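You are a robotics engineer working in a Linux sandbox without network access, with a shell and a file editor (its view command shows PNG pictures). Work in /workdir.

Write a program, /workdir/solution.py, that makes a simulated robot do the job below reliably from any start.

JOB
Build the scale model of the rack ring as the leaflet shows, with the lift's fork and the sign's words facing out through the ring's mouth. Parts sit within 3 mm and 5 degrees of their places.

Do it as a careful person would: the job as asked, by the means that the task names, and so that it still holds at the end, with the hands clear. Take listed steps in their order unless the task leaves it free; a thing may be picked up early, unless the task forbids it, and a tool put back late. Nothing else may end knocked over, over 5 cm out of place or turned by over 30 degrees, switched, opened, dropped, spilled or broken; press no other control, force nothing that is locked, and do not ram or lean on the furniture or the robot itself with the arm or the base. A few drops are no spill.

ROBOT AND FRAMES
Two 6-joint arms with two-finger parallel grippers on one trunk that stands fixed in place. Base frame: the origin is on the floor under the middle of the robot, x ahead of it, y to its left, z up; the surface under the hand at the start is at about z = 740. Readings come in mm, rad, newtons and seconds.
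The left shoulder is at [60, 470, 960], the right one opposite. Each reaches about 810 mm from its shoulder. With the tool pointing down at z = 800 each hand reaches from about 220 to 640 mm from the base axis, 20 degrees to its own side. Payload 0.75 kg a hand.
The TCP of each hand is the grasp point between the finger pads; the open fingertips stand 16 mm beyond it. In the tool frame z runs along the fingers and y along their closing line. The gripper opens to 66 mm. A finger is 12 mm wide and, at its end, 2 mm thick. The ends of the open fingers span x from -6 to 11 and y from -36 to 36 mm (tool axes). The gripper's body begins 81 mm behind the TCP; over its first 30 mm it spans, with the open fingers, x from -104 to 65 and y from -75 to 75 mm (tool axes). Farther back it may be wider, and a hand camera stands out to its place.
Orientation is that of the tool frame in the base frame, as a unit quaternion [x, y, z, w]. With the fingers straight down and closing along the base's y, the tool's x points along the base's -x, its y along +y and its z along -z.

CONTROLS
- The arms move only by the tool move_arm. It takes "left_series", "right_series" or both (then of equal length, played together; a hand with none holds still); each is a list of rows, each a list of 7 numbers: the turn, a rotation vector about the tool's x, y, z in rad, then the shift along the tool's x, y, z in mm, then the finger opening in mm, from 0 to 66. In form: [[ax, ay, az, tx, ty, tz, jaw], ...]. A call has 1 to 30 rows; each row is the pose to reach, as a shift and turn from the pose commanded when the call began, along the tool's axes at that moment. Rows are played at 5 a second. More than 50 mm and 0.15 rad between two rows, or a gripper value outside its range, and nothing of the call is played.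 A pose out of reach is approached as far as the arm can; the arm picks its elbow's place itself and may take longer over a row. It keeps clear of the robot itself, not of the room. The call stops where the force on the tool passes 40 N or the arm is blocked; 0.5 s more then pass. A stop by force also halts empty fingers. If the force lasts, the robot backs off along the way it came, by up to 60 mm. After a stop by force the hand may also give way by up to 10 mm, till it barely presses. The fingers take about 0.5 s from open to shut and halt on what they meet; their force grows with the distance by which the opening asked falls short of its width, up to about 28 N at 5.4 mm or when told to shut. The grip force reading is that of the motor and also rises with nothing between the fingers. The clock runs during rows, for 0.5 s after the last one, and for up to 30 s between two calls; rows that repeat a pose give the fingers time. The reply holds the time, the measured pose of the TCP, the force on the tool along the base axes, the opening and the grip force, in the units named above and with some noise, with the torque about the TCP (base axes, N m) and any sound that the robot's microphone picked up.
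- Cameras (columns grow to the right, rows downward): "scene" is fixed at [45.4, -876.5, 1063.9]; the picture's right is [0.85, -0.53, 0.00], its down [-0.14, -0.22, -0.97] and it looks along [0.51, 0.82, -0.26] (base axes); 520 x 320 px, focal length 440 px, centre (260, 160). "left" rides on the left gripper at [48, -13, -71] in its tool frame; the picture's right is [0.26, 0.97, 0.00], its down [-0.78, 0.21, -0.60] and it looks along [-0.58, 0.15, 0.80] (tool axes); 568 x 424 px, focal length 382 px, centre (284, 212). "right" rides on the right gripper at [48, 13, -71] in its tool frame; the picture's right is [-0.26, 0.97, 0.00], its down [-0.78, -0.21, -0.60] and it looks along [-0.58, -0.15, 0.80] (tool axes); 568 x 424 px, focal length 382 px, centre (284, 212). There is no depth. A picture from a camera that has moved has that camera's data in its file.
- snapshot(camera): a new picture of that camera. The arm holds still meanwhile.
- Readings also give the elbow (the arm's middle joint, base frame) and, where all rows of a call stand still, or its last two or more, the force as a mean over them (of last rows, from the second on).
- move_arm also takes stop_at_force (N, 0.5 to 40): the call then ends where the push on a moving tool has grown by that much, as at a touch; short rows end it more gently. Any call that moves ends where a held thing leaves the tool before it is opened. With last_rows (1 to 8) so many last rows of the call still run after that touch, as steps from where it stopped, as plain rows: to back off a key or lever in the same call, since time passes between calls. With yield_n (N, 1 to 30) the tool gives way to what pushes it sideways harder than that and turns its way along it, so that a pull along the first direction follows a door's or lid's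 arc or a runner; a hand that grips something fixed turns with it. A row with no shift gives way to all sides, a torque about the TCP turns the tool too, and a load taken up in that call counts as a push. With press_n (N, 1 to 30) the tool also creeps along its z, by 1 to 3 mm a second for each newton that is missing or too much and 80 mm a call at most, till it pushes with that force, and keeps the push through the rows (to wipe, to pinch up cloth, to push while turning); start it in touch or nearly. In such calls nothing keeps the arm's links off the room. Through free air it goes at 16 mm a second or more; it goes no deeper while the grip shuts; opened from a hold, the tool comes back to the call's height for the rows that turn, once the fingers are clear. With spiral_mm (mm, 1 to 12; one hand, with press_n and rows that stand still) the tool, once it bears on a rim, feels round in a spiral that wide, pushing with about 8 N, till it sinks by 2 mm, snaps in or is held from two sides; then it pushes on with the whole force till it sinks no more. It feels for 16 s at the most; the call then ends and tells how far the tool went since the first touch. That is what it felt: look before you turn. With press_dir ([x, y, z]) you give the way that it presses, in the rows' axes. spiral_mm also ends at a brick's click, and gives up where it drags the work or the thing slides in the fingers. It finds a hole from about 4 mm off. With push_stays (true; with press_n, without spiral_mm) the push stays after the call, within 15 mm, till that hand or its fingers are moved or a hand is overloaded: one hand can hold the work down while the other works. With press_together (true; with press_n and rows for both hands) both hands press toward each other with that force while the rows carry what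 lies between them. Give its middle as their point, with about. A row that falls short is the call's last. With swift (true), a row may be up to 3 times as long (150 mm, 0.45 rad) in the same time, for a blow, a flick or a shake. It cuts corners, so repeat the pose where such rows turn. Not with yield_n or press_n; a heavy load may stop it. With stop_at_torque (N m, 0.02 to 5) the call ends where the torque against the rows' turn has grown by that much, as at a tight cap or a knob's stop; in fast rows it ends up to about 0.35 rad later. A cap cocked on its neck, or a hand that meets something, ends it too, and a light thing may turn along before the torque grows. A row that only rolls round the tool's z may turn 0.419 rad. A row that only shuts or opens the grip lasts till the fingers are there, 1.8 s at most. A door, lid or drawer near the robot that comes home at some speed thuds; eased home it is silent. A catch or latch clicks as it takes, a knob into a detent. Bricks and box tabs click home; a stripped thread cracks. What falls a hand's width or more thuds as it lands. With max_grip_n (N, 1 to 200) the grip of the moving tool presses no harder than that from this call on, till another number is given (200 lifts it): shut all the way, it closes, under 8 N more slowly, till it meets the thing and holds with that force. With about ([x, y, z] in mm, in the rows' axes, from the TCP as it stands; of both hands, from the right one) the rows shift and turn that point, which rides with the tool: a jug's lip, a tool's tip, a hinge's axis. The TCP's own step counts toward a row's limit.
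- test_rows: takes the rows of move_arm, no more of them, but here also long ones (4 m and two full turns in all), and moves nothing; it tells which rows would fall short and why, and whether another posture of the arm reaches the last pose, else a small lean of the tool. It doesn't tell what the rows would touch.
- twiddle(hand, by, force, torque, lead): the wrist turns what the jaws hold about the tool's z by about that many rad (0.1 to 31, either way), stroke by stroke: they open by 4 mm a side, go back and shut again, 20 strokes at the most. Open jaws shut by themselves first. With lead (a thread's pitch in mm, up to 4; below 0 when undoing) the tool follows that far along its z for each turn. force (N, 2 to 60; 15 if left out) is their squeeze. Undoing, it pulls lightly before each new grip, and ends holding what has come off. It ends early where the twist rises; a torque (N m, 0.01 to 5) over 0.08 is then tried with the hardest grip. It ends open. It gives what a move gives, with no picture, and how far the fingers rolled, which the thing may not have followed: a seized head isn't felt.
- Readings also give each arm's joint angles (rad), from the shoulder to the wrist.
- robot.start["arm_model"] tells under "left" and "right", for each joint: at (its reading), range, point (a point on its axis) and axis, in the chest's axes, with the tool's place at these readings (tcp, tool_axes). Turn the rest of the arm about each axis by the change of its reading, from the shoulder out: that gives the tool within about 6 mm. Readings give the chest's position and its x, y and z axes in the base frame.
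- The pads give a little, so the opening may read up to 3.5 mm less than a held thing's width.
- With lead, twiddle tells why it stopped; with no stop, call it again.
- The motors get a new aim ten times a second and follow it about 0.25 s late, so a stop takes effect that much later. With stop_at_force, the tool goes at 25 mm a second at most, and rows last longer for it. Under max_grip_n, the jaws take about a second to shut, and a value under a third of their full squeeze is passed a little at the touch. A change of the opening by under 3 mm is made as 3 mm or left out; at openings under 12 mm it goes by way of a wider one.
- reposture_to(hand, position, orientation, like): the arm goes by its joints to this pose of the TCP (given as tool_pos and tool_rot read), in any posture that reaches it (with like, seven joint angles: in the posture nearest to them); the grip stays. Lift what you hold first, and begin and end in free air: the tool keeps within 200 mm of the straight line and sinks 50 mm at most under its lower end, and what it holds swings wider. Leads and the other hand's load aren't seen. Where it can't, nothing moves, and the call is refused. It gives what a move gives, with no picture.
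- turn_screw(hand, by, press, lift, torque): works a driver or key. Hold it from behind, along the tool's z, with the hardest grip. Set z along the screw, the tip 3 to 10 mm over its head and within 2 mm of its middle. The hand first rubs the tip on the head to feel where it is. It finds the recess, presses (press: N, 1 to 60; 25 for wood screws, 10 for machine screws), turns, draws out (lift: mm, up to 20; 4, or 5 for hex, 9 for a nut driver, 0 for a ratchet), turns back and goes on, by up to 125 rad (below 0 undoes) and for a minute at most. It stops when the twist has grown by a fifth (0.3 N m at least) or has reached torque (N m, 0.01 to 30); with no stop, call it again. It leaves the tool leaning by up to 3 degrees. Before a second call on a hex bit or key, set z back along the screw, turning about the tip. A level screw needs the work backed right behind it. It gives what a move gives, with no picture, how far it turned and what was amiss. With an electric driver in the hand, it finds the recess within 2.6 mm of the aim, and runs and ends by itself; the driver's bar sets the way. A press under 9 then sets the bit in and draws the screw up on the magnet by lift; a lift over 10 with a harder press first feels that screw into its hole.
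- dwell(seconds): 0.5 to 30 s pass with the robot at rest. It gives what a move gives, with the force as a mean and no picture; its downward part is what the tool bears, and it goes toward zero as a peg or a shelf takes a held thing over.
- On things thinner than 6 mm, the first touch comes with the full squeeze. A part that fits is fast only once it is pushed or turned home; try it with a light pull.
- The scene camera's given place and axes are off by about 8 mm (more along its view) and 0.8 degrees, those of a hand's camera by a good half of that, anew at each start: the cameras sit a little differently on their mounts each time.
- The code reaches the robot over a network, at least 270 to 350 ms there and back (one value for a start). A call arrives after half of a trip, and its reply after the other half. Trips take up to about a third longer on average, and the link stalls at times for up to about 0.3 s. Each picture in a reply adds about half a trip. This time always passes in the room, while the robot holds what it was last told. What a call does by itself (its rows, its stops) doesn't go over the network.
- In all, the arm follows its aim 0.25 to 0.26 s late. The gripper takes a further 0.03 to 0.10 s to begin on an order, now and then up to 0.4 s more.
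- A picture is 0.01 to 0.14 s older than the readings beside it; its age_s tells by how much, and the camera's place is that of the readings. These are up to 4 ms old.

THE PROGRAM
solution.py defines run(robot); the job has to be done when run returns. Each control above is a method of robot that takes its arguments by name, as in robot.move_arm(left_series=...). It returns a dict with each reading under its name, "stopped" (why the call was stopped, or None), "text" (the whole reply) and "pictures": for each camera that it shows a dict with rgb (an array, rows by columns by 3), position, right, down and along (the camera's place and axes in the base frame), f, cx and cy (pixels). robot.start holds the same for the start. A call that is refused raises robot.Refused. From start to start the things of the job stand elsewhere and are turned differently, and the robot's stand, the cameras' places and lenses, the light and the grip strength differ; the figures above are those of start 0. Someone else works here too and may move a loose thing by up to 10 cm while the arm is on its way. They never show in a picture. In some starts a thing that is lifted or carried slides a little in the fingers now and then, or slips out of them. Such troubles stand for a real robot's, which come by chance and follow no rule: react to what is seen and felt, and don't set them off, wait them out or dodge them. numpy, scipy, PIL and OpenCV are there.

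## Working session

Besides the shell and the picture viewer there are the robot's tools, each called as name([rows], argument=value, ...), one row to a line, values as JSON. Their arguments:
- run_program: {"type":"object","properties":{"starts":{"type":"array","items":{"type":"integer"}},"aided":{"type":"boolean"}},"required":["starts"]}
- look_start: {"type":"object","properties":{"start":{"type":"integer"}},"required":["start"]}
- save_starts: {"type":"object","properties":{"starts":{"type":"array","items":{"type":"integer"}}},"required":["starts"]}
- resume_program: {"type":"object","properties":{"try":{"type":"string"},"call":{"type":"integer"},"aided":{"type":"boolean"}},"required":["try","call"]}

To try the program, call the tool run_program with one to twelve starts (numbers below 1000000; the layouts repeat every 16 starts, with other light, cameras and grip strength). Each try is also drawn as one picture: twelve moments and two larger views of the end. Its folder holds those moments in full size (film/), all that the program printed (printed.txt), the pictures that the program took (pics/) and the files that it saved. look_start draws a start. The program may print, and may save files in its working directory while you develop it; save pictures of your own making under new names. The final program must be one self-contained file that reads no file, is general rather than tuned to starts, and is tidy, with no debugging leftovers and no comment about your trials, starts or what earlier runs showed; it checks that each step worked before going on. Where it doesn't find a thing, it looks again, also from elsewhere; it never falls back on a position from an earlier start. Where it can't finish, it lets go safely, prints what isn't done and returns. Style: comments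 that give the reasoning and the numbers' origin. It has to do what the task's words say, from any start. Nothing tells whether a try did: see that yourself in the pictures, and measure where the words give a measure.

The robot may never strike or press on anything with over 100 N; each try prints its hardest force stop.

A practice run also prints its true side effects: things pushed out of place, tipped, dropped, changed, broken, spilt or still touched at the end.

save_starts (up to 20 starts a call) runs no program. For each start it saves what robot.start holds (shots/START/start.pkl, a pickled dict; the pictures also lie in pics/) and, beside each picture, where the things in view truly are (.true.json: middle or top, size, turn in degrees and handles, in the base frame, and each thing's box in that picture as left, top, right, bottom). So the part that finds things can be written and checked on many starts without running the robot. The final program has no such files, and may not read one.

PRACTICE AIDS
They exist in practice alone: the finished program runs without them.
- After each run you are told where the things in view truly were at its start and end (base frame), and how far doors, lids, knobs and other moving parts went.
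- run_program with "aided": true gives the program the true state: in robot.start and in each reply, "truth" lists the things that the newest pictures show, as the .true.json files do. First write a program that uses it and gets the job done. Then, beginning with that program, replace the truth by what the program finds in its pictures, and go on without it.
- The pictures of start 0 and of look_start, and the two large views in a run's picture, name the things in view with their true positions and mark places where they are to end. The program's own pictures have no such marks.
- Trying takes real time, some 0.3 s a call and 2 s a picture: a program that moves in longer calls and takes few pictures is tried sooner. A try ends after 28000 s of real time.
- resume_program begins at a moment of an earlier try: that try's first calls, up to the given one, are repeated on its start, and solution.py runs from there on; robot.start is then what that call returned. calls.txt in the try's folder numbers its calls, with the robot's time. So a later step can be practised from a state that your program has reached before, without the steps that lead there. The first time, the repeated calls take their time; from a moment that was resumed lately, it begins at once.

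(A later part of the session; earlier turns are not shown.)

```bash
cd /workdir; cat src/h_arm.py; cat src/g_world.py
```

```text
# ======================================================================================
# Driving a soft arm
# ======================================================================================

class Trouble(Exception):
    """A step that didn't work out."""


class GiveUp(Exception):
    """The job can't be finished."""


OPEN = 66.0
# Measured from readings against commands, per joint: the sag (rad per N m of weight), the lag that
# friction usually leaves (rad) and the most that it leaves in free air.
SAG = np.array([0, 2.7, 2.7, 9, 9, 0]) / 1000
USUAL_LAG = np.array([5.5, 11.5, 7.5, 3, 3.5, 4.5]) / 1000
MOST_LAG = np.array([13, 21, 17, 14, 16, 24]) / 1000
BAND = np.array([5, 9, 7.5, 2.2, 1.7, 4.3]) / 1000  # the lag at which a joint follows a slow command
TOUCH = 4.5  # mm of commanded descent without progress that show contact; the arm gives about 1 mm per N
LEVER = 280.0  # mm that one rad of turn counts for, so that both row limits are met alike


def span(A, B):
    """How far apart tool poses are, in mm of shift or its worth in turn."""
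    cosine = ((A[..., :3, :3] * B[..., :3, :3]).sum((-1, -2)) - 1) / 2
    return np.maximum(norm(A[..., :3, 3] - B[..., :3, 3]), LEVER * np.arccos(cosine.clip(-1, 1)))


def timed(side, Q, pace):
    """One posture per row along Q, at most pace mm apart, starting and ending gently."""
    T = forward(side, Q)
    steps = np.maximum(span(T[1:], T[:-1]), LEVER * np.abs(np.diff(Q, axis=0)).max(1) * 0.7) + 1e-6
    done = np.cumsum(steps) - steps / 2
    speed = np.minimum(pace, np.sqrt(2 * 14 * np.minimum(done, steps.sum() - done)))  # 14 mm per row squared
    clock = np.r_[0, np.cumsum(steps / speed)]
    ticks = np.linspace(0, clock[-1], int(np.ceil(clock[-1])) + 1)[1:]
    return np.stack([np.interp(ticks, clock, q) for q in Q.T], 1)


class Arm:
    """Postures are true ones: the readings, corrected by the joints' offsets and the tilt of the arm's foot."""

    def __init__(self, robot, side):
        self.robot, self.side = robot, side
        self.offset, self.tilt, self.bias = np.zeros(6), np.zeros(2), np.zeros(6)
        self.load = self.hold = self.span = None  # the held Part, its pose in the tool's frame, and its width
        self.shaky = False  # whether that hold isn't to be trusted for fine work
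        self.jaw, self.aim = OPEN, None  # as commanded
        self.trail = np.zeros(6)  # where each joint stands in its band of friction
        self.note(robot.start)
        self.greys = [np.ones(3)]
        self.lens = Picture(robot.start["pictures"][side], self.greys)  # stands in for pictures yet to be taken
        self.mount = self.given_mount = inv(self.tool()) @ self.lens.given

    def note(self, reply):
        self.read, self.width = joints_read(self.side, reply), reply[self.side + "_width"]
        if self.load:
            self.load.T = self.tool() @ self.hold

    def stance(self):
        return shift(SHOULDER[self.side]) @ turn([*self.tilt, 0]) @ shift(-SHOULDER[self.side])

    def tool(self, read=None):
        return self.stance() @ forward(self.side, (self.read if read is None else read) + self.offset)

    def posture(self):
        return inverse(self.side, self.tool())

    def reading_at(self, Q):
        return inverse(self.side, inv(self.stance()) @ forward(self.side, Q)) - self.offset

    def solve(self, T):
        Q = inverse(self.side, T)
        if np.min(slack(Q)) < -0.06:
            raise Trouble("the pose is out of reach")
        return Q

    def sag(self, q):
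        return SAG * gravity(self.side, q) + self.bias

    def rest(self):
        """Put the command where the arm is. Rows are relative to it, and no reading tells it."""
        aim = self.read - self.sag(self.read)
        T = forward(self.side, aim)
        self.note(self.robot.reposture_to(hand=self.side, position=T[:3, 3], like=np.insert(aim, 2, 0),
                                          orientation=Rotation.from_matrix(T[:3, :3]).as_quat()))
        self.aim = aim

    def send(self, aims, jaws, **options):
        """Play commanded postures as rows."""
        rows = [(self.aim, self.jaw)]
        for aim, jaw in zip(aims, np.broadcast_to(jaws, len(aims))):
            last = rows[-1][0]
            parts = 1 + int(span(forward(self.side, aim), forward(self.side, last)) / 41)
            rows += [(last + (aim - last) * (k + 1) / parts, float(jaw)) for k in range(parts)]
        for batch in (rows[k:k + 30] for k in range(1, len(rows), 30)):
            moves = inv(forward(self.side, self.aim)) @ forward(self.side, np.array([aim for aim, _ in batch]))
            series = [[*rotvec(M[:3, :3]), *M[:3, 3], jaw] for M, (_, jaw) in zip(moves, batch)]
            reply = self.robot.move_arm(**{self.side + "_series": np.array(series)}, **options)
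            self.aim, self.jaw = batch[-1]
            self.note(reply)
            if reply["stopped"] or "as far as the arm can" in reply["text"]:
                self.rest()
                raise Trouble(f"the {self.side} arm was stopped: {reply['stopped'] or 'out of reach'}")

    def lag(self):
        """How far each joint stands from where its command would put it without friction."""
        return self.read - self.aim - self.sag(self.read)

    def play(self, Q, jaw=None):
        """Run through postures. Each joint's command leads it by its sag and by its friction's lag."""
        lag = self.lag().clip(-MOST_LAG, MOST_LAG) * [1, 1, 1, 0, 0, 0]
        aims, start, anchor, way = [], self.read, self.read, np.zeros(6)
        for q in self.reading_at(Q):
            moves = np.abs(q - anchor) > 5e-4
            way, anchor = np.where(moves, np.sign(q - anchor), way), np.where(moves, q, anchor)
            lag = np.where(moves, -way * USUAL_LAG, lag)
            aims.append(q - self.sag(q) - lag)
        self.send(aims, self.jaw if jaw is None else jaw)
        # Long moves show how far the middle of the friction band is from the sag as reckoned.
        self.bias += 0.15 * (self.lag() + way * USUAL_LAG).clip(-0.01, 0.01) * (np.abs(self.read - start) > 0.03)
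        self.trail = self.lag().clip(-BAND, BAND)

    def line(self, T, start=None):
        """Postures along the straight way to a tool pose."""
        start = self.tool() if start is None else start
        d = gap(T, start)
        return self.solve(np.array([nudged(start, d * u) for u in np.linspace(0, 1, 3 + int(span(T, start) / 4))]))

    def glide(self, T, pace):
        """Straight to a tool pose; friction leaves it 1 to 3 mm off."""
        self.play(timed(self.side, self.line(T), pace))

    def slide(self, by):
        """Shift the command without turning it, and note where that leaves each joint in its band."""
        aim, read = self.aim, self.read
        self.send([inverse(self.side, shift(by) @ forward(self.side, aim))], self.jaw)
        asked, moved = self.aim - aim, self.read - read
        dragged = np.sign(asked) * moved > 6e-4
        self.trail = np.where(dragged, -np.sign(asked) * BAND, (self.trail + moved - asked).clip(-BAND, BAND))

    def creep(self, point, by):
        """Move a point of the tool by a few mm; returns the move that is to be expected in free air.

        A turn of the command reaches the motors in jumps of about 0.01 rad, which jolt the wrist, so the command is
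        only shifted. A joint follows once it trails at the edge of its band; the shift is sought that allows for that."""
        J, per_mm = jacobian(self.side, self.posture(), point)[3:], np.linalg.inv(jacobian(self.side, self.aim))[:, 3:]
        best, care = np.zeros(3), np.array([1, 1, 0.6])
        for size in (9, 3, 0.8):
            tried = best + size * grid(*[within(1, 0.2)] * 3)
            trails = self.trail - tried @ per_mm.T
            held = trails.clip(-BAND, BAND)
            moves = (held - trails) @ J.T
            doubt = 0.04 * norm((held - self.trail) * norm(J.T * care))  # crossing a band is never exact
            k = np.argmin(np.hypot(norm((moves - by) * care), doubt))
            best = tried[k]
        self.slide(best)
        return moves[k]

    def misses(self, frame, goal, gate):
        """How a frame that rides on the tool stands to a goal: the gap, the gap in gates, and the height over it.

        gate: how far off it should pass at most, as three turns (degrees) and two shifts, in level axes with the goal's yaw."""
        miss = gap(goal, self.tool() @ frame)
        return miss, (miss.reshape(2, 3) @ rot(Z * yaw_of(goal))).ravel()[:5] / gate / [DEG, DEG, DEG, 1, 1], -miss[5]

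    def poise(self, frame, goal, gate):
        """Stop 8 mm over the goal, coming from above, as joints that keep their direction follow best.

        Friction leaves the turns a little different each time, so it is repeated till they are within the gate."""
        for _ in range(5):
            self.glide(shift(16 * Z) @ goal @ inv(frame), 10)
            self.glide(shift(10 * Z) @ goal @ inv(frame), 4)
            self.slide(-2 * Z)
            if np.abs(self.misses(frame, goal, gate)[1][:3]).max() < 1:
                break

    def home_in(self, frame, goal, gate, depth):
        """Steer a poised frame down through its goal, and so many mm on. False if something stops it."""
        (miss, off, height), owed = self.misses(frame, goal, gate), 0.0
        for step in range(30):
            if height < 0.5 - depth:
                return True
            waits = norm(off[3:]) > 1 and height > 0.5 and step < 16
            sink = np.clip(height - 2.5, 0.2, 1.5) if waits else np.clip(height + depth, 1.2, 3)
            due = -self.creep(frame[:3, 3], np.r_[miss[3:5] * (height > -1.5), -sink])[2]
            before, (miss, off, height) = height, self.misses(frame, goal, gate)
            owed = 0.0 if abs(before - height) > max(0.4 * due, 0.5) else owed + due - before + height
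            if owed > TOUCH + 0.5:
                break
        return False

    def grip(self, jaws, **options):
        """Work the fingers through these openings, with every joint's command mid-band so that nothing springs."""
        jaws = np.r_[self.jaw, np.clip(jaws, 0, OPEN)]
        self.send([self.read - self.sag(self.read)] * len(jaws), jaws, **options)
        self.trail = np.zeros(6)


# ======================================================================================
# The things on the table, their places in the model, and how they may be held
# ======================================================================================

SPARE = 12.0  # the jaws open so much wider than what they take
BACK_OFF = 55.0  # how far back along its fingers a hand begins and ends a grasp
ASKEW = 20.0  # the drawback of a grasp that isn't square to the gripped faces


class Thing:
    """Something on the table. turns is the number of yaws that look alike."""

    def __init__(self, name, shape, turns=1):
        self.name, self.shape, self.outline, self.turns = name, shape, shape, turns  # a search goes by the outline
        self.T = None  # where it is taken to be; None while that isn't known
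        self.floor = TABLE  # the height of what it stands on
        self.place = "board" if name == "board" else None  # the name of its place in the model
        self.base = self.seat = None  # once it is built in: what carries it, and its pose on that
        dots = np.vstack([shape.corners, shape.P])
        self.dots = dots[np.unique(np.round(dots / 7), axis=0, return_index=True)[1]]

    def move_to(self, T):
        self.T, self.seat = T, inv(self.base.T) @ T if self.base else None

    def alike(self):
        return [turn(Z * 2 * np.pi * k / self.turns) for k in range(self.turns)]


class Part(Thing):
    """holds: (point, closing direction, width, drawback) in its own frame.

    entry: offsets from its seat, through which it is brought in; at the last one it is lined up.
    tips: two points of the features that mate; sink: how far those slide together.
    gate: how far off (as in Arm.misses) they may meet; about half of what their fit allows.
    slop: how loosely it sits in its place, as the spreads of a Var."""

    def __init__(self, name, shape, turns, holds, entry, tips, sink, gate, slop=(0.5, 0.5, 1.5, 0.9, 0.9, 0.5)):
        super().__init__(name, shape, turns)
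        self.entry, self.tips = np.array(entry, float), np.array(tips, float)
        self.sink, self.gate, self.slop = sink, np.array(gate), slop
        self.grasps, self.widths, self.drawbacks = map(np.array, zip(*grasps_of(shape, holds)))
        self.steady = name not in ("mast", "sign")  # these two barely stand by themselves

    def askew(self, grasp):
        return self.drawbacks[span(self.grasps, grasp).argmin()] >= ASKEW

    def ways_to_close(self, grasp, width, sights):
        """The grasps to try in turn, till the fingers feel the width that goes with one."""
        return [(grasp, width)]


def grasps_of(shape, holds):
    """Tool poses in a part's frame in which the open hand is clear of it and both fingertips will meet it.

    They lean about the closing line. Some are also askew to the gripped faces, a last resort for reach."""
    half, lean, skew = grid((0, 180), within(75, 7.5), within(21, 7)).T
    turns = spin(2, half * DEG) @ spin(1, lean * DEG) @ spin(0, skew * DEG)
    for point, closing, width, drawback in holds:
        R = np.c_[np.cross(closing, -Z), closing, -Z] @ turns
        balls, tips = hand_balls("left", width + SPARE), grid((-5, 5), (-0.5, 0.5), [3.85])
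        rise = -3.85 - (R[:, 2] @ (tips * [1, width + SPARE, 1]).T).min(1)  # keeps the fingertips' lowest corner at its height
        pinch = pose(R, point + np.outer(rise, Z))
        way_in = pinch[:, None] @ shift(np.outer(np.linspace(0, -BACK_OFF, 5), Z) - PINCH)
        clear = (shape.distance(carry(way_in, balls[:, :3])) - balls[:, 3]).min((1, 2)) > 1.8
        meets = shape.distance(carry(pinch, tips * [0.8, 0.8 * width, 0.5])).reshape(-1, 2, 2).min(1).max(1) < 0
        for k in np.flatnonzero(clear & meets):
            yield way_in[k, 0], width, drawback + (lean[k] / 40) ** 2 + ASKEW * abs(skew[k]) / 7


class Section(Part):
    """A rack section. It is held across a bay, by the bin that juts out under the cap and by the rail behind that.

    The fingertips end between this rail and the shelf below it, 3 to 4 mm from either."""

    def __init__(self, name, colour, pin_bay=None):
        holds = [(carry(bay_frame(a), [0, PIN_RADIUS - 3.5, RACK_HEIGHT - 13]), bay_frame(a)[:3, 1], BAY_OUT - BAY_IN + 7,
                  abs(a) / 20) for a in BAYS]
        holes = at_height(arc(PEG_RADIUS, 100, 80, 1) - [0, RACK_RADIUS], 0)
        # Neighbours stand 2 mm apart, so a section comes down outside the ring and is moved in over its pegs.
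        super().__init__(name, rack_shape(colour, pin_bay), 1, holds, [(0, 22, 40), (0, 22, 15), (0, 0, 13)],
                         holes, 7, (0.8, 0.8, 1, 0.7, 0.7))
        self.outline = rack_shape("grey", None)

    def ways_to_close(self, grasp, width, sights):
        """A bay without that bin is held by its cap, with the higher fingertip 4 mm over the rail."""
        outward = unit((carry(grasp, PINCH) + [0, RACK_RADIUS, 0]) * [1, 1, 0])
        rise = max(9.5 - (width + SPARE / 2) * abs(grasp[2, 1]), 0)
        ways = [(grasp, width), (shift(3.5 * outward + rise * Z) @ grasp, width - 7)]
        mouth = carry(bay_frame(-np.arcsin(outward[0]) / DEG), grid(within(7.5, 2.5), BAY_IN - np.array([3, 4.5, 6]), [103.1]))
        # The bin shows as blue all over; lower bins may fill much of its place, but hardly all of it.
        shares = [seen.count("blue") / len(seen) for seen in (s.colours(mouth) for s in sights) if len(seen) > 4]
        return ways if min(shares, default=0) > 0.88 else ways[::-1]  # in doubt, the higher grasp does less harm


def make_things():
    def pair(x, y=0):
        return [(-x, y, 0), (x, y, 0)]

    things = [
        Thing("board", board_shape()),
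        Thing("leaflet", leaflet_shape()),
        Thing("holder", holder_shape()),
        Part("pedestal", pedestal_shape(), 4, [((0, 0, 17), rot(Z * a * DEG) @ X, 30, 0) for a in range(0, 180, 15)],
             [(0, 0, 35), (0, 0, 13)], pair(6), 7, (1, 1, 1.2, 0.5, 0.5)),
        Part("mast", mast_shape(), 4, [((0, 0, 70), axis, 12, 0) for axis in (X, Y)],
             [(0, 0, 45), (0, 0, SOCKET_DEPTH + 6)], pair(6), SOCKET_DEPTH, (0.8, 0.8, 1, 0.7, 0.7), (2.5, 2.5, 2, 0.8, 0.8, 0.5)),
        Part("fork", fork_shape(), 1, [((0, SLEEVE_AT, 10), X, 20, 0), ((0, SLEEVE_AT, 14), Y, 20, 2), ((0, -12, 5.5), X, 26, 6)],
             [(0, 0, 78), (0, 0, 56)], pair(6, SLEEVE_AT), 50, (1, 1, 1, 0.7, 0.7), (2.5, 2.5, 2, 2.5, 2.5, 1.5)),
        Part("bin", bin_shape(), 2, [((0, 0, 12), X, 19, 0), ((0, 0, 12), Y, 29, 1)],
             [(0, 0, 35), (0, 0, 11)], pair(8), 1.3, (1.2, 1.2, 1, 0.6, 0.6), (2, 2, 2, 1.5, 1.5, 1)),
        Section("red-footed rack section", "red", 20),
        Section("green-footed rack section", "green", -20),
        *(Section(f"plain rack section {k}", "grey") for k in (1, 2, 3)),
        Part("tie beam", beam_shape(), 2, [((x, 0, 6), Y, 22, abs(x) / 50) for x in (0, -25, 25, -50, 50)],
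             [(0, 0, 40), (0, 0, 18)], pair(67.55), 11, (1, 0.7, 0.35, 0.4, 0.4)),
        Part("sign", sign_shape(), 1, [((x, 0, 21), Y, 3, abs(x) / 25) for x in (0, -25, 25)],
             [(0, 0, 35), (0, 0, SLOT_DEPTH + 6)], pair(40), SLOT_DEPTH, (1, 1, 0.35, 0.5, 0.3))]
    return {thing.name: thing for thing in things}


# The places in the leaflet's order, each with the places of what it rests on.
STEPS = {"pedestal": ["board"], "mast": ["pedestal"], "fork": ["mast"], "bin": ["fork"],
         "right": ["board"], "back": ["board"], "left": ["board"], "red": ["board"], "green": ["board"],
         "tie beam": ["red", "green"], "sign": ["tie beam"]}


def seat_of(place):
    """The pose on the board that belongs to a place."""
    mast = DECK + 26 - SOCKET_DEPTH
    across = PIN_RADIUS * np.sin(-50 * DEG)  # the top pins stand 50 degrees round from the board's x
    if place in FIELDS:
        return flat(0, 0, DECK, (FIELDS[place] - 90) * DEG) @ shift(0, RACK_RADIUS, 0)
    return shift({"board": (0, 0, 0), "pedestal": (0, 0, DECK), "mast": (0, 0, mast),
                  "fork": (0, -SLEEVE_AT, mast + COLLAR_TOP),
                  "bin": (0, TRAY_AT - SLEEVE_AT, mast + COLLAR_TOP + TRAY_FLOOR),
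                  "tie beam": (0, across, DECK + RACK_HEIGHT),
                  "sign": (0, across, DECK + RACK_HEIGHT + 9 - SLOT_DEPTH)}[place])


def stand_shape():
    """The robot's own slab and the columns under its shoulders."""
    s = Shape(1e3)
    s.prism(rect(-500, 172, -620, 620), 770, 835)
    for at in SHOULDER.values():
        s.prism(circle(75, 8) + at[:2], 835, 920)
    return s.done()


STAND = stand_shape()
FAR = 60.0  # gaps wider than this are all alike


def arm_balls(side, Q, jaw):
    """Centres and radii of the balls that stand for an arm and its hand, in each of the postures."""
    _, points, T = links(side, Q)
    hand = hand_balls(side, jaw)
    shoulder, elbow, wrist = (points[:, k, None] for k in (1, 2, 3))
    u = np.linspace(0, 1, 7)[:-1, None]
    limbs = np.concatenate([elbow + u * (wrist - elbow), elbow + u[1:4] * (shoulder - elbow)], 1)
    return np.concatenate([carry(T, hand[:, :3]), limbs], 1), np.r_[hand[:, 3], [42] * 9], T


def gaps_to(shape, T, centres, radii):
    """Per posture, the least gap between its balls and a shape that stands at T."""
    local = carry(inv(T), centres)
    low, high = shape.corners.min(0), shape.corners.max(0)
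    near = np.maximum(low - local, local - high).max(-1) - radii < FAR
    gaps = np.full(near.shape, FAR)
    if near.any():
        gaps[near] = shape.distance(local[near]) - np.broadcast_to(radii, near.shape)[near]
    return np.minimum(gaps.min(-1), FAR)


def clearance(side, Q, jaw, things, load=None, other=None, table=True):
    """Per posture, the least gap (mm) to the table, the stand, the things and the other arm's balls.

    load is a held thing's points in the tool's frame."""
    centres, radii, T = arm_balls(side, np.atleast_2d(Q), jaw)
    if load is not None:
        centres, radii = np.concatenate([centres, carry(T, load)], 1), np.r_[radii, np.zeros(len(load))]
    gaps = np.full(len(centres), FAR)
    if table:
        gaps = np.minimum((centres[..., 2] - radii).min(1) - TABLE, gaps_to(STAND, np.eye(4), centres, radii + 10))
    for thing in things:
        gaps = np.minimum(gaps, gaps_to(thing.shape, thing.T, centres, radii))
    if other is not None:
        for size in np.unique(other[1]):
            apart = cKDTree(other[0][other[1] == size]).query(centres, distance_upper_bound=size + 42 + FAR)[0]
            gaps = np.minimum(gaps, (apart - radii).min(1) - size)
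    return gaps
```

```bash
cd /workdir; sed -n '/^def changes/,$p' src/e_fit.py | head -150; grep -n "lost" src/*.py | grep -v l_build
```

```text
src/i_bench.py:29:        self.lost = {}  # thing: where it was last, and a block over all the room that it may now take up
src/i_bench.py:43:        return [thing for thing in self.known() if thing not in but] + self.unseen + [block for _, block in self.lost.values()]
```

```bash
cd /workdir; cat src/k_plan.py; cat tools/x_log.py; cat tools/surv.py; cat tools/mk.sh
```

```text
# ======================================================================================
# Choosing an arm and a grasp, and a spot to change them where no grasp serves from start to finish
# ======================================================================================

LIFT = 45.0
DETOUR = 5.0  # setting a part down and taking it anew costs as much as so much awkwardness
Move = collections.namedtuple("Move", "cost part arm grasp width spot alike", defaults=[None] * 6)


def cheapest(moves):
    return min(moves, key=lambda move: move.cost, default=Move(np.inf))


def way_down(part, T, seated):
    """The poses that a part passes through on its way down to T, or up from it."""
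    offsets = np.vstack([part.entry if seated else Z * LIFT, np.zeros(3)])
    return T[..., None, :, :] @ shift(offsets)


def room_for(part, spots, thing):
    """Per spot, the gap that a part leaves to a thing as it stands there and as it is lifted."""
    heights = np.linspace(0, LIFT, 4)
    return np.min([gaps_to(thing.shape, thing.T, carry(spots, part.dots[::2] + height * Z), 0) for height in heights], axis=0)


def hand_postures(arm, way, grasps):
    """Postures by stage and grasp: along a part's way down, and with the empty hand backing off from it."""
    tools = way[..., None, :, :] @ grasps
    backed = tools[..., -1:, :, :, :] @ shift(np.outer([0.3, 0.6, 1], -BACK_OFF * Z))[:, None]
    return inverse(arm.side, np.concatenate([tools, backed], -4))


def stretch(Q, fine=False):
    """Per grasp, the awkwardness of coming near the joints' limits, and of working with a straight elbow.

    Commands reach the motors in steps of about 1 mm, which jolt a straight arm's joints the most."""
    free, jolt = slack(Q).min(-2), 0.58 / np.sin((Q[..., -4, :, 2] - 0.2) / 2)
    limits = ((0.25 - free).clip(0) / 0.2) ** 2 + 300 * (0.02 - free).clip(0)
    return np.where(free > -0.02, limits + (0.8 if fine else 0.25) * (jolt ** 2 - 1).clip(0), np.inf)


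def swing(A, B, grasps):
    """Per arm and grasp, the awkwardness of carrying a part from A to B: a wrist that goes the long way round may tip it."""
    turns = np.array([np.abs(inverse(side, A @ grasps) - inverse(side, B @ grasps)).max(-1) for side in SHOULDER])
    return np.nan_to_num(turns) ** 3 / 25


class Planner(Lookout):
    def awkwardness(self, part, T, seated, grasps, widths, wanted=None):
        """Per arm and grasp, the cost of holding a part at T; infinite where it can't be done."""
        on_board = seated or T[2, 3] > TABLE + DECK - 3
        near = [thing for thing in self.obstacles(part) if not (on_board and thing is self.board)]
        way, costs = way_down(part, T, seated), []
        if seated and any(gaps_to(thing.shape, thing.T, carry(way, part.dots), 0).min() < 3 for thing in near if not thing.base):
            return np.full((2, len(grasps)), np.inf)
        for k, arm in enumerate(self.arms):
            Q = hand_postures(arm, way, grasps)
            cost = stretch(Q, seated) + (0 if wanted is None else np.where(np.isfinite(wanted[k]), 0, np.inf))
            for width in np.unique(widths):
                some = np.flatnonzero(np.isfinite(cost) & (widths == width))
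                if len(some):
                    postures = Q[:, some].reshape(-1, 6)
                    room, low = (clearance(arm.side, postures, width + SPARE, things, table=table).reshape(len(Q), -1).min(0)
                                 for things, table in ((near, False), ([self.board], True)))
                    cost[some] += np.where((room > 2.5) & (low > 0.8), ((12 - room).clip(0) / 6) ** 2, np.inf)
            costs.append(cost)
        return np.array(costs)

    def spots(self, part):
        """Free places to stand a part on: the table, or the board between its pegs."""
        rows = grid(np.arange(*TABLE_AREA[:2], 20), np.arange(*TABLE_AREA[2:], 20), np.arange(0, 360 / part.turns, 15) * DEG)
        rows = rows[self.rng.random(len(rows)) < np.where(norm(rows[:, :2] - self.board.T[:2, 3]) < 150, 1, 0.12)]
        T = pose(spin(2, rows[:, 2]), at_height(rows[:, :2], TABLE))
        foot = part.dots[part.dots[:, 2] < 5][::2]
        on_board = np.abs(carry(inv(self.board.T) @ T, 0.6 * foot)[..., :2]).max((1, 2)) < 135
        on_table = (carry(T, foot)[..., :2] @ self.table_top[:, :2].T + self.table_top[:, 2]).max((1, 2)) < 0
        on_table &= gaps_to(self.board.shape, self.board.T, carry(T, foot), 0) > 15
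        studs = carry(self.board.T, at_height(np.vstack([PEGS, square(8)]), 1.5))
        on_board &= part.shape.distance(carry(inv(T), studs)).min(1) > 9
        T[on_board, 2, 3] += DECK
        T = T[on_board | on_table]
        for thing in self.obstacles(part, self.board):
            T = T[room_for(part, T, thing) > 12]
        return T

    def crowding(self, part, spots):
        """Per spot, the awkwardness of standing a part near the lift, which goes over if that hooks under its tray."""
        lift = [thing for thing in self.obstacles(part) if thing.base and thing.place in ("mast", "fork", "bin")]
        room = functools.reduce(np.minimum, [room_for(part, spots, thing) for thing in lift], np.full(len(spots), FAR))
        return ((MARGIN + 8 - room).clip(0) / 3) ** 2

    def plan(self, part):
        """The next move toward the part's place: its cost, the arm, the grasp and its width, and where it leads.

        That is a spot or, in the part's own frame, the one of its alike turns that is to lie on its seat."""
        move = self.plan_among(part, part.drawbacks < ASKEW)
        return move if move.cost < ASKEW else self.plan_among(part, part.drawbacks < np.inf)

    def choices(self, part, allowed):
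        """Grasps, their widths and drawbacks, and per arm the cost of beginning with each. A present hold comes first."""
        grasps, widths, drawbacks = part.grasps[allowed], part.widths[allowed], part.drawbacks[allowed]
        holder = self.holder_of(part)
        if not holder:
            return grasps, widths, drawbacks, drawbacks + self.awkwardness(part, part.T, bool(part.base), grasps, widths)
        first = np.full((2, len(grasps) + 1), np.inf)
        first[self.arms.index(holder), 0] = 0
        return np.r_[[inv(holder.hold)], grasps], np.r_[holder.span, widths], np.r_[ASKEW * holder.shaky, drawbacks], first

    def plan_among(self, part, allowed):
        grasps, widths, drawbacks, first = self.choices(part, allowed)
        turns = part.alike()
        seats = self.board.T @ seat_of(part.place) @ inv(np.array(turns))
        ends = np.array([self.awkwardness(part, seat, True, grasps, widths) for seat in seats])
        ends[..., drawbacks >= ASKEW] += ASKEW  # such a hold may yet twist, so it is better changed before fine work
        direct = first + ends + [swing(part.T, seat, grasps) for seat in seats]
        way, k, g = np.unravel_index(direct.argmin(), direct.shape)
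        best = Move(direct.min(), part, self.arms[k], grasps[g], widths[g], None, turns[way])
        toll = DETOUR * (1 if part.steady else 6)
        if best.cost > toll + 1:
            ends += drawbacks + toll
            ends[..., :bool(self.holder_of(part))] = np.inf
            best = cheapest([best, *self.detours(part, self.spots(part), grasps, widths, first, ends, seats)])
        return best

    def detours(self, part, spots, grasps, widths, first, ends, seats):
        """Moves to the spots where one of the first grasps can hand over to one that serves for one of the seats."""
        hope, last = self.crowding(part, spots), ends.min(0)
        for costs in (first, last):
            least = np.full(len(spots), np.inf)
            for k, (arm, cost) in enumerate(zip(self.arms, costs)):
                for g in np.argsort(cost)[:min(24, np.isfinite(cost).sum())]:
                    Q = hand_postures(arm, way_down(part, spots, False), grasps[g:g + 1])
                    carrying = swing(part.T, spots, grasps[g])[k] if costs is first else 0
                    least = np.minimum(least, cost[g] + stretch(Q)[:, 0] + carrying)
            spots, hope = spots[np.isfinite(least)], (hope + least)[np.isfinite(least)]
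        best = np.inf
        for s in np.argsort(hope + self.rng.uniform(0, 1, len(hope)))[:150]:
            if hope[s] < best - 0.5:
                here = self.awkwardness(part, spots[s], False, grasps, widths, np.minimum(first, last))
                there = first + here + swing(part.T, spots[s], grasps) + self.crowding(part, spots[[s]])
                k, g = np.unravel_index(there.argmin(), there.shape)
                cost = there.min() + (here + ends + [swing(spots[s], seat, grasps) for seat in seats]).min()
                best = min(best, cost)
                yield Move(cost, part, self.arms[k], grasps[g], widths[g], spots[s])

    def aside(self, part, spots):
        """The move that stands a part on one of these spots, where it can be taken again."""
        grasps, widths, drawbacks, first = self.choices(part, part.drawbacks < ASKEW)
        return cheapest(self.detours(part, spots, grasps, widths, first, np.tile(drawbacks, (1, 2, 1)), [part.T]))

    def clearing(self, part):
        """Where a loose part is in this one's way, the move that stands it elsewhere on the table."""
        loose = [thing for thing in self.obstacles(part) if isinstance(thing, Part) and not thing.base and thing.steady]
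        for other in loose:
            T, other.T = other.T, None
            move = self.plan(part)
            other.T = T
            if np.isfinite(move.cost):
                poses = np.array([part.T, self.board.T @ seat_of(part.place) if move.spot is None else move.spot])
                taken = np.vstack([carry(poses, part.dots).reshape(-1, 3), carry(poses[0] @ move.grasp, np.outer(range(-400, 0, 20), Z))])
                spots = self.spots(other)
                yield self.aside(other, spots[(spots[:, 2, 3] == TABLE) & (cKDTree(taken[:, :2]).query(spots[:, :2, 3])[0] > 170)])




# ---- development harness (not part of the final program)
import pickle, time, traceback
np.set_printoptions(precision=2, suppress=True, linewidth=220)
_LOG = []; _CTX = dict(clock=0, calls=0, snaps=0, n=0, truth=[], force=0, text='')
_U = np.r_[[1 / DEG] * 3, 1, 1, 1]
def log(*a):
    with open('log.txt', 'a') as f: print(f"[{_CTX['calls']} {_CTX['clock']:.0f}s]", *a, file=f)
def state_of(b):
    return dict(things={n: (t.T, t.seat, t.place, t.floor, t.base and t.base.name) for n, t in b.things.items()},
                arms={a.side: {k: (v.name if k == 'load' and v else v) for k, v in vars(a).items() if k not in ('robot', 'lens')} for a in b.arms},
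                filled={k: v.name for k, v in b.filled.items()}, table_top=getattr(b, 'table_top', None), unseen=len(b.unseen))
def restore(b, st):
    for n, (T, seat, place, floor, *base) in st['things'].items():
        t = b.things[n]; t.T, t.seat, t.floor = T, seat, floor
        t.base = (base[0] and b.things[base[0]]) if base else b.board if seat is not None else None
        if isinstance(t, Part): t.place = place
    for a in b.arms:
        vars(a).update(st['arms'][a.side]); a.load = a.load and b.things[a.load]
    b.filled = {k: b.things[v] for k, v in st['filled'].items()}; b.table_top = st['table_top']
    if not st['unseen']: b.unseen = []
class Tap:
    def __init__(self, robot): self.r, self.start, self.Refused = robot, robot.start, robot.Refused
    def __getattr__(self, name):
        def call(**k):
            r = getattr(self.r, name)(**k)
            _CTX['calls'] += 1; _CTX['clock'] = r.get('clock', _CTX['clock']); _CTX['reply'] = r
            if name == 'snapshot': _CTX['snaps'] += 1; _CTX['truth'] = r.get('truth', [])
            if r.get('stopped'): log('STOPPED', name, r['text'][:600])
            else:
                extra = [l for l in r['text'].split('\n') if any(w in l.lower() for w in ('sound', 'thud', 'click', 'heard', 'crack'))]
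                if extra: log('HEARD', extra)
            return r
        return call
def wrap(cls, name, before=None, after=None):
    f = getattr(cls, name)
    def g(self, *a, **k):
        c = before(self, *a, **k) if before else None
        r = f(self, *a, **k)
        if after: after(self, r, c, *a, **k)
        return r
    setattr(cls, name, g)
def _look(self, view, c, arm): view.index = _CTX['snaps']
wrap(Lookout, 'look', after=_look)
def pack(views): return [(v.arm.side, v.index, {a.side: r for a, r in v.reads.items()}, {a.side: w for a, w in v.widths.items()}) for v in views]
def _m0(self, views, doubts, worker, *a, **k):
    _CTX['n'] += 1
    pickle.dump(dict(state=state_of(self), views=pack(views), doubts={t.name: d for t, d in doubts.items()}, worker=worker.side, truth=_CTX['truth']), open(f"m_{_CTX['n']:03d}.pkl", 'wb'))
    return {t: t.T for t in doubts}
def _m1(self, amiss, old, views, doubts, worker, *a, **k):
    sc = Scene(self, doubts, worker); ss = sc.sights(views, doubts); out = []
    for t in doubts:
        sup = ' '.join('%d/%.2f' % support([s for s in ss if s.thing is t and s.view is v]) for v in views)
        out.append(f"{t.name[:8]} {sup} {gap(t.T, old[t]) * _U if t.T is not None and old[t] is not None else None}")
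    log(f"m{_CTX['n']}", 'AMISS ' + str([t.name for t in amiss]) if amiss else '', ' | '.join(out))
wrap(Lookout, 'measure', _m0, _m1)
def _s0(self, by): return self.tool()
def _s1(self, r, T, by):
    d = gap(self.tool(), T) * _U
    log('    creep' if _CTX.get('in') else '   slide', np.array(by), '->', d[3:], 'F', _CTX['reply'][self.side + '_contact_force'], offs(self, *_CTX['aim']) if _CTX.get('aim') else 'z %.1f' % (self.load.T[2, 3] if self.load else self.tool()[2, 3]))
wrap(Arm, 'slide', _s0, _s1)
def _c0(self, *a): _CTX['in'] = True
def _c1(self, r, c, *a): _CTX['in'] = False; _CTX['creeps'] = _CTX.get('creeps', 0) + 1
wrap(Arm, 'creep', _c0, _c1)
def offs(self, frame, goal):
    m = gap(self.tool() @ frame, goal) * _U; R = rot(-Z * yaw_of(goal)); return np.r_[R @ m[:3], R @ m[3:]]
def _h0(self, frame, goal, *a): _CTX['creeps'] = 0; _CTX['aim'] = frame, goal
def _h1(self, r, c, frame, goal, gate, depth):
    _CTX['aim'] = None; log('  home_in depth', depth, r, 'creeps', _CTX['creeps'], 'off', offs(self, frame, goal))
wrap(Arm, 'home_in', _h0, _h1)
wrap(Arm, 'poise', after=lambda self, r, c, frame, goal, gate: log('  poised', offs(self, frame, goal)))
wrap(Arm, 'glide', after=lambda self, r, c, T, pace, **k: log('  glide miss', gap(self.tool(), T) * _U))
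wrap(Arm, 'grip', (lambda self, j, **k: self.tool()), lambda self, r, T, j, **k: log('  grip', np.array(j), 'width', self.width, 'force', _CTX['reply'][self.side + '_finger_force'], 'moved', gap(self.tool(), T) * _U))
wrap(Bench, 'travel', after=lambda self, r, c, arm, goal, *a, **k: log('  travel', arm.side, 'to', arm.tool()[:3, 3], 'miss', gap(arm.tool(), forward(arm.side, goal)) * _U, 'width', arm.width))
wrap(Builder, 'pick', lambda self, m: log('PICK', m.part.name, m.arm.side, 'cost %.1f' % m.cost, 'lean %.0f' % np.degrees(np.arccos(-m.grasp[2, 2])), 'at', m.part.T[:3, 3], 'spot', None if m.spot is None else m.spot[:3, 3]))
wrap(Builder, 'lower', after=lambda self, h, c, *a, **k: log('  lowered to', h))
wrap(Builder, 'insert', lambda self, arm, *a: log('INSERT', arm.load.name, arm.load.place))
wrap(Builder, 'set_down', lambda self, m: log('SET DOWN', m.part and m.part.name, None if m.spot is None else m.spot[:3, 3]))
wrap(Builder, 'sits', after=lambda self, r, c, p: log('SITS', p.name, r, gap(inv(self.board.T) @ p.T, seat_of(p.place)) * _U))
def _f0(self, place):
    log('======== ADVANCE', place); pickle.dump(state_of(self), open(f"cp_{_CTX['calls']}_{place.replace(' ', '')}.pkl", 'wb'))
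wrap(Builder, 'advance', _f0)
def _sv(self, r, c):
    for t in self.things.values(): t.T is None or log('  found', t.name, t.T[:3, 3], '%.0f' % (yaw_of(t.T) / DEG))
wrap(Lookout, 'survey', after=_sv)
_SENT = []
wrap(Arm, 'send', lambda self, *a, **k: self.trail.copy(), lambda self, r, c, aims, jaws, **k: _SENT.append((_CTX['calls'], self.side, 'creep' if _CTX.get('in') else len(aims), self.aim, self.read, self.bias.copy(), c, self.load and self.load.name)))
wrap(Lookout, 'look', after=lambda self, r, c, arm: _SENT.extend((_CTX['calls'], a.side, 'look', a.aim, a.read, a.bias.copy(), a.trail, a.load and a.load.name) for a in self.arms))
wrap(Lookout, 'read_sign', after=lambda self, r, c: log('READ SIGN', r, '%.0f' % (yaw_of(self.things['sign'].T) / DEG)))
_print = print
def print(*a, **k):
    if 'file' not in k: log('PRINT', *a)
    _print(*a, **k)
_run = run
RESUME = None
def run(robot):
    t0 = time.time()
    pickle.dump({k: v for k, v in robot.start.items()}, open('start.pkl', 'wb'))
    try:
        if RESUME:
            st = pickle.load(open(RESUME, 'rb')); start = robot.start
            tap = Tap(robot); tap.start = pickle.load(open(RESUME.rsplit('/', 1)[0] + '/start.pkl', 'rb'))
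            pickle.dump(tap.start, open('start.pkl', 'wb'))
            Lookout.survey = lambda self: restore(self, st)
            _run(tap)
        else:
            _run(Tap(robot))
    except Exception:
        log(traceback.format_exc()); _print('CRASH', traceback.format_exc().strip().split('\n')[-1])
    pickle.dump(_SENT, open('sent.pkl', 'wb'))
    log('END real %.0f s' % (time.time() - t0), _CTX['snaps'], 'pictures')
# offline replay of a survey from its pictures and sent.pkl
exec(open('/workdir/tools/rep.py').read().split("if __name__")[0])
import resource, time
def survey_views(run, most=60):
    b=bench(run); sent=[s for s in load(f'/workdir/runs/{run}/sent.pkl') if s[2]=='look']
    fs=sorted((f for f in glob.glob(f'/workdir/runs/{run}/pics/*.png') if not os.path.basename(f).startswith('000_')),key=lambda f:int(os.path.basename(f).split('_')[0]))
    arms={a.side:a for a in b.arms}
    for k,f in enumerate(fs[:most]):
        j=json.load(open(f[:-3]+'json')); j['rgb']=cv2.imread(f)[...,::-1]
        a=arms[os.path.basename(f).split("_")[1][:-4]]; v=View(b.arms,a,Picture(j,a.greys))
        v.reads={arms[s[1]]:s[4] for s in sent[2*k:2*k+2]}; v.name=os.path.basename(f)
        yield v
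def calibrated(run,most=60):
    b=bench(run); b.bearings,b.mounts=[],{}
    for a in b.arms: b.fit_mount(a,[View(b.arms,a,a.lens)])
    it=survey_views(run,most); cal=[]
    for v in it:
        chart=Chart([v],TABLE_AREA,5.0)
        for T,q in itertools.product(chart.candidates(b.board.shape,1,TABLE,2),(0,2,1,3)):
            b.board.T=T@turn(Z*q*np.pi/2)
            if b.take_bearing(v): break
        else: continue
        break
    for a in b.arms:
        while sum(v.arm is a for v,*_ in b.bearings)<7:
            b.take_bearing(next(it))
        b.fit_mount(a,[v for v,*_ in b.bearings if v.arm is a]); b.fit_arms()
    return b,[v for v,*_ in b.bearings],it
#!/bin/bash
# builds solution.py from the sources, plus any extra files given
cd /workdir; cat src/*.py "$@" > solution.py; python -c "import ast;ast.parse(open('/workdir/solution.py').read())"
```

```bash
cd /workdir; sed -n '/^def scan/,$p' src/e_fit.py; cat tools/rep.py | head -60; cat tools/x_exp.py
```

```text
def scan(sights, moves, blur, margin=-20):
    """How well the pictures would fit if the shape were moved so (poses in its own frame)."""
    score = np.zeros(len(moves))
    for s in sights:
        s.choose(margin)
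        every = 1 + len(s.keep) // 100
        P, step, weight = s.shape.P[s.keep[::every]], s.shape.step[s.keep[::every]], s.weight[::every] * every
        for k in range(0, len(moves), 4000):
            M = s.relative() @ moves[k:k + 4000]
            uv = s.picture.project(carry(M, P))
            along = unit(s.picture.project(carry(M, P + 0.1 * step)) - uv)
            score[k:k + 4000] += s.picture.agreement(uv, along[..., ::-1] * [1, -1], blur) @ weight
    return score


def jog(var, sights, rank):
    """Try a shape's Var all over its wide doubts (2.5 mm or degrees and more), so that a fit begins at the right edges.

    With a rank over 0, so many better peaks are passed over; with None it stays as it is."""
    if rank is None or not sights:
        return
    chain, pitch = sights[0].chain, np.repeat([1.2 / sights[0].shape.radius / DEG, 1.2], 3)
    rows = grid(*(within(1.6 * doubt, step) if doubt >= 2.5 else [0] for doubt, step in zip(var.spread, pitch)))
    tried, rest = changes(rows), product(chain[chain.index(var) + 1:])
    tried = pose(tried[:, :3, :3] @ var.T[:3, :3], var.T[:3, 3] + rows[:, 3:])
    score = scan(sights, inv(var.T @ rest) @ tried @ rest, 2.5) / (sum(s.weight.sum() for s in sights) + 10)
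    score -= 0.015 * norm(rows / var.spread) ** 2
    for _ in range(rank):
        score[np.abs((rows - rows[score.argmax()]) / pitch).max(1) < 2.5] = -np.inf
    var.T = tried[score.argmax()] if np.isfinite(score.max()) else var.T


def aim_search(sights, turn_by, roll_by, blur=2.0, most=3):
    """The likeliest turns of the camera (up to so many rad) that bring the shapes onto the picture's edges."""
    for s in sights:
        s.choose()
    if sum(len(s.keep) for s in sights) < 5:
        return []
    picture, camera = sights[0].picture, product(sights[0].camera)
    P = np.vstack([carry(s.relative(), s.shape.P[s.keep]) for s in sights])
    normal, weight = np.vstack([s.normal for s in sights]), np.hstack([s.weight for s in sights])
    some = np.linspace(0, len(P) - 1, min(len(P), 260)).astype(int)
    P, normal, weight = P[some], normal[some], weight[some]
    pitch = 1.5 * blur / picture.f
    spread = np.sqrt(np.mean(norm(picture.project(P) - picture.project(P).mean(0)) ** 2)) + 1
    pans = np.arange(-turn_by, turn_by + 1e-9, pitch)
    rolls = np.linspace(-roll_by, roll_by, 1 + 2 * int(np.ceil(roll_by * spread / (1.5 * blur))))
    axis = unit(P.mean(0))
    across = unit(np.cross(Y, axis))
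    turns = Rotation.from_rotvec(grid(pans, pans) @ np.array([across, np.cross(axis, across)])).as_matrix()
    score = np.array([picture.agreement(picture.project((P @ rot(axis * roll).T) @ turns.transpose(0, 2, 1)),
                                        normal, blur) @ weight for roll in rolls])
    best = score.max(0).reshape(len(pans), -1).astype(np.float32)
    peaks = np.flatnonzero(best == cv2.dilate(best, np.ones((5, 5))))
    peaks = peaks[np.argsort(-best.flat[peaks])][:most]
    return [camera @ pose((turns[k] @ rot(axis * rolls[score[:, k].argmax()])).T) for k in peaks]


# offline replay of a logged measure call
exec(open('/workdir/tools/dev.py').read())
import json
_h=open('/workdir/tools/x_log.py').read(); exec(_h[_h.index('def state_of'):_h.index('class Tap')])
_U=np.r_[[1/DEG]*3,1,1,1]
class _R: pass
_B={}
def bench(run):
    if run not in _B:
        r=_R(); r.start=load(f'/workdir/runs/{run}/start.pkl'); _B[run]=Builder(r)
    return _B[run]
def picture(run,index,greys=None):
    fs=sorted((f for f in glob.glob(f'/workdir/runs/{run}/pics/*.png') if not os.path.basename(f).startswith('000_')),key=lambda f:int(os.path.basename(f).split('_')[0]))
    last=open(f'/workdir/runs/{run}/log.txt').read().split()
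    f=fs[index-1-int(last[-2])] if last[-1]=='pictures' else fs[index-1]; j=json.load(open(f[:-3]+'json')); j['rgb']=cv2.imread(f)[...,::-1]
    return Picture(j,greys or [np.ones(3)])
def unpack(run,b,packed):
    arms={a.side:a for a in b.arms}; views=[]
    for side,index,reads,widths in packed:
        v=View(b.arms,arms[side],picture(run,index,getattr(arms[side],"greys",None)))
        v.reads={a:(a.read if np.array_equal(a.read,reads[s]) else reads[s]) for s,a in arms.items()}; v.widths={a:widths[s] for s,a in arms.items()}; views.append(v)
    return views
def replay(run,n):
    m=load(f'/workdir/runs/{run}/m_{n:03d}.pkl'); b=bench(run); restore(b,m['state'])
    doubts={b.things[k]:v for k,v in m['doubts'].items()}
    return b,unpack(run,b,m['views']),doubts,next(a for a in b.arms if a.side==m['worker'])
def show(run,ns,scale=1.5,cols=2,name='view/a.png'):
    ims=[]
    for n in ns:
        b,views,doubts,w=replay(run,n); got={}
        keep=Scene.keep; sup=support
        init=Scene.__init__
        def spy(self,*a,**k): init(self,*a,**k); got['scene']=self
        Scene.__init__=spy
        amiss=b.measure(views,doubts,w); Scene.__init__=init
        ss=got['scene'].sights(views,doubts)
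        for v in views:
            own=[s for s in ss if s.view is v]
            im=draw(own,scale) if own else cv2.resize(v.picture.rgb,None,fx=scale,fy=scale)
            cv2.putText(im,f'm{n} {v.arm.side} '+str([t.name for t in amiss]),(5,18),0,0.6,(255,255,0),2); ims.append(im)
    sheet(ims,cols,name)
if __name__=='__main__' and len(sys.argv)>2 and sys.argv[0].endswith('rep.py'): show(sys.argv[1],list(map(int,sys.argv[2:])))


# ---- experiment set-up: a builder in the state of a logged measure, at the moment of the resumed call
def revive(robot, run, m, call):
    tap = Tap(robot); start = robot.start; tap.start = pickle.load(open(f'/workdir/runs/{run}/start.pkl', 'rb'))
    pickle.dump(tap.start, open('start.pkl', 'wb'))
    b = Builder(tap); restore(b, pickle.load(open(f'/workdir/runs/{run}/m_{m:03d}.pkl', 'rb'))['state'])
    for e in pickle.load(open(f'/workdir/runs/{run}/sent.pkl', 'rb')):
        if e[0] <= call:
            a = next(a for a in b.arms if a.side == e[1]); a.aim, a.bias, a.trail = e[3], e[5], e[6]
    for a in b.arms: a.note(start)
    return b, tap
def say(arm, tag=''):
    r = _CTX['reply']; _print(tag, 'F', r[arm.side + '_contact_force'], 'w', r[arm.side + '_width'], 'grip', r[arm.side + '_finger_force'], 'tool', arm.tool()[:3, 3], r['stopped'])
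def where(b, arm, part, grasp, tag=''):
    amiss = b.measure([b.look(arm)], {part: DRAGGED}, arm)
    _print(tag, 'amiss' if amiss else '', 'seat', gap(inv(b.board.T) @ part.T, seat_of(part.place)) * _U, 'pinch in tool', carry(inv(arm.tool()) @ part.T @ grasp, PINCH) - PINCH, 'w', arm.width)
```

```bash
cd /workdir; cat src/i_bench.py; grep -n "class Var" -A28 src/e_fit.py
```

```text
# ======================================================================================
# Getting about the bench
# ======================================================================================

MARGIN = 24.0  # mm kept clear in quick moves: sag, trailing and cut corners take up to about 15
POINTING_DOWN = pose(np.diag([-1.0, 1, -1]))


class NoWay(Trouble):
    """No clear route was found, so nothing has moved."""


def keep_out(outline, height):
    """A block of space that may hold something that hasn't been seen."""
    shape = Shape(1e3)
    shape.prism(outline, 0, height)
    block = Thing("unseen", shape.done())
    block.T = shift(0, 0, TABLE)
    return block


class Bench:
    def __init__(self, robot):
        self.robot, self.things = robot, make_things()
        self.board = self.things["board"]
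        self.filled = {"board": self.board}  # place: the part that has been put there
        self.arms = [Arm(robot, side) for side in SHOULDER]
        self.rng = np.random.default_rng(0)
        self.lost = {}  # thing: where it was last, and a block over all the room that it may now take up
        # No part is over 120 mm high; the leaflet, 265 mm high, stands at the back.
        self.unseen = [keep_out(rect(150, 1200, -900, 900), 135), keep_out(rect(600, 1200, -900, 900), 280)]

    def other(self, arm):
        return self.arms[arm is self.arms[0]]

    def holder_of(self, thing):
        return next((arm for arm in self.arms if arm.load is thing), None)

    def known(self):
        return [thing for thing in self.things.values() if thing.T is not None]

    def obstacles(self, *but):
        return [thing for thing in self.known() if thing not in but] + self.unseen + [block for _, block in self.lost.values()]

    def balls(self, arm, Q=None):
        """An arm as an obstacle, swollen because the robot keeps its own distance from itself."""
        centres, radii, _ = arm_balls(arm.side, np.atleast_2d(arm.posture() if Q is None else Q), arm.jaw)
        return centres.reshape(-1, 3), np.tile(np.ceil(radii / 15) * 15 + 15, len(centres))

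    def gaps(self, arm, Q, jaw, balls):
        load = carry(arm.hold, arm.load.dots) if arm.load else None
        return clearance(arm.side, Q, jaw, self.obstacles(arm.load), load, balls)

    def leg(self, arm, a, b):
        """Postures from a to b, straight in the joints; the wrist keeps a load upright where it can."""
        length = max(span(*forward(arm.side, np.array([a, b]))), 450 * np.abs(a - b).max())
        Q = np.linspace(a, b, 3 + int(length / 14))
        if arm.load:
            T = forward(arm.side, Q)
            up = (T @ arm.hold)[:, :3, 2]
            wanted = unit(np.linspace(up[0], up[-1], len(Q)))
            turns = unit(np.cross(up, wanted)) * np.arccos((up * wanted).sum(1).clip(-1, 1))[:, None]
            R = Rotation.from_rotvec(turns).as_matrix() @ T[:, :3, :3]
            level = inverse(arm.side, pose(R, wrist_of(T) + WRIST_TO_TCP * R[..., 2]))
            if slack(level).min() > -0.06 and np.abs(np.diff(level, axis=0)).max() < 0.2:
                return level
        return Q

    def vias(self, arm, ends, scatter):
        """Postures to pass through: raised along the direct way, drawn back from its ends, and so many at random."""
        direct = self.leg(arm, *ends)
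        bases = forward(arm.side, direct[np.linspace(0, len(direct) - 1, 4).astype(int)])
        raised = [shift(Z * up + back * unit((SHOULDER[arm.side] - T[:3, 3]) * [1, 1, 0])) @ T
                  for T in bases for up, back in ((45, 0), (90, 0), (140, 20), (200, 50), (90, 90), (170, 140), (30, 70))]
        backed = [shift(Z * up) @ T @ shift(-back * Z) for T in bases[[0, -1]] for back in (40, 100) for up in (0, 40)]
        random = self.rng.choice(ends, scatter) + self.rng.normal(size=(scatter, 6)) * self.rng.uniform(0.05, 0.4, (scatter, 1))
        Q = np.vstack([inverse(arm.side, np.array(raised + backed)), random, self.home(arm)])
        return Q[slack(Q) > 0]

    def route(self, arm, goal, jaw, margin, give):
        """The shortest clear chain of legs; None if there is none."""
        ends, balls = np.array([arm.posture(), goal]), self.balls(self.other(arm))
        poses, room = forward(arm.side, ends), self.gaps(arm, ends, jaw, balls)

        def clear(Q):  # near the ends, where it is slow, the way may be narrower than they are by give
            need = (room - np.clip(room - 4, 2, give) + (margin / 54) ** 2 * span(forward(arm.side, Q)[:, None], poses)).min(1)
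            return self.gaps(arm, Q, jaw, balls) >= np.minimum(need, margin)

        vias = self.vias(arm, ends, 0 if margin == MARGIN else 120)
        nodes = np.vstack([ends, vias[clear(vias)]])
        T = forward(arm.side, nodes)
        cost = np.maximum(span(T[:, None], T), LEVER * np.abs(nodes[:, None] - nodes).max(-1)) + 120  # a stop's worth
        legs = {}
        for _ in range(600):
            length, before = shortest_path(cost, indices=0, return_predecessors=True)
            if not np.isfinite(length[1]):
                break
            chain = [1]
            while chain[0]:
                chain.insert(0, before[chain[0]])
            for i, j in zip(chain, chain[1:]):
                if (i, j) not in legs:
                    legs[i, j] = self.leg(arm, nodes[i], nodes[j])
                    if not clear(legs[i, j]).all():
                        cost[i, j] = np.inf
                        break
            else:
                return [legs[step] for step in zip(chain, chain[1:])]
        return None

    def home(self, arm):
        """High over the arm's own side, out of the other's way."""
        return inverse(arm.side, shift(330, 0.85 * SHOULDER[arm.side][1], 1010) @ POINTING_DOWN)

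    def travel(self, arm, goal, jaw=None, may_park=True):
        """Go to a posture, slowly where only a narrow way is found. The jaws shut at the start, or open at the end."""
        jaw, other = arm.jaw if jaw is None or arm.load else jaw, self.other(arm)
        narrow = min(jaw, arm.jaw)
        if may_park and clearance(arm.side, goal, jaw, [], other=self.balls(other), table=False)[0] < 0.5 * MARGIN:
            self.park(other)
        for margin, give, pace in ((MARGIN, 2, 30 if arm.load else 37), (MARGIN / 2, 2, 14), (MARGIN / 2, 9, 9)):
            legs = self.route(arm, goal, arm.width if arm.load else narrow, margin, give)
            if legs is None and may_park and self.park(other):
                legs = self.route(arm, goal, arm.width if arm.load else narrow, margin, give)
            if legs:
                Q = np.vstack([np.vstack([timed(arm.side, leg, pace), leg[-1]]) for leg in legs])
                return arm.play(Q, np.where(np.arange(len(Q)) < len(Q) - 3, narrow, jaw))
        raise NoWay(f"no clear way for the {arm.side} arm")

    def park(self, arm):
        """Send an arm home; True if it had to move for that."""
        away = np.abs(arm.posture() - self.home(arm)).max() > 0.1
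        if away:
            self.travel(arm, self.home(arm), may_park=False)
        return away

    def viewpoints(self, arm, target, distance, steepness, balls=None, most=150):
        """Clear postures that aim the arm's camera at a point, from within these distances and angles."""
        around, roll = self.rng.uniform(0, 2 * np.pi, (2, 4000))
        R = spin(2, around) @ spin(1, (90 + self.rng.uniform(*steepness, 4000)) * DEG) @ spin(2, roll)
        Q = inverse(arm.side, pose(R, target - self.rng.uniform(*distance, (4000, 1)) * R[..., 2]) @ inv(arm.mount))
        Q = Q[slack(Q) > 0.06][:4 * most]
        return Q[self.gaps(arm, Q, OPEN, balls) > MARGIN + 2][:most] if len(Q) else Q


8:class Var:
9-    """A pose that a fit may change, with what is known of it beforehand.
10-
11-    spread is the doubt in its three turns (degrees) and its three shifts (mm); None holds it fixed."""
12-
13-    def __init__(self, T, spread=None):
14-        self.T, self.prior, self.spread, self.free = T, T, spread, spread is not None
15-        if self.free:
16-            self.info = np.diag((np.asarray(spread) * np.repeat([DEG, 1], 3)) ** -2)
17-
18-
19-def product(chain):
20-    T = np.eye(4)
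21-    for var in chain:
22-        T = T @ var.T
23-    return T
24-
25-
26-def leverage(chain, P, direction, index):
27-    """How far the nudges of a chain's free Vars move world points along the given directions."""
28-    J, parent = np.zeros((len(P), 6 * len(index))), np.eye(4)
29-    for var in chain:
30-        here = parent @ var.T
31-        if var in index:
32-            k, R = 6 * index[var], parent[:3, :3]
33-            J[:, k:k + 6] += np.c_[np.cross(P - here[:3, 3], direction) @ R, direction @ R]
34-        parent = here
35-    return J
36-
```

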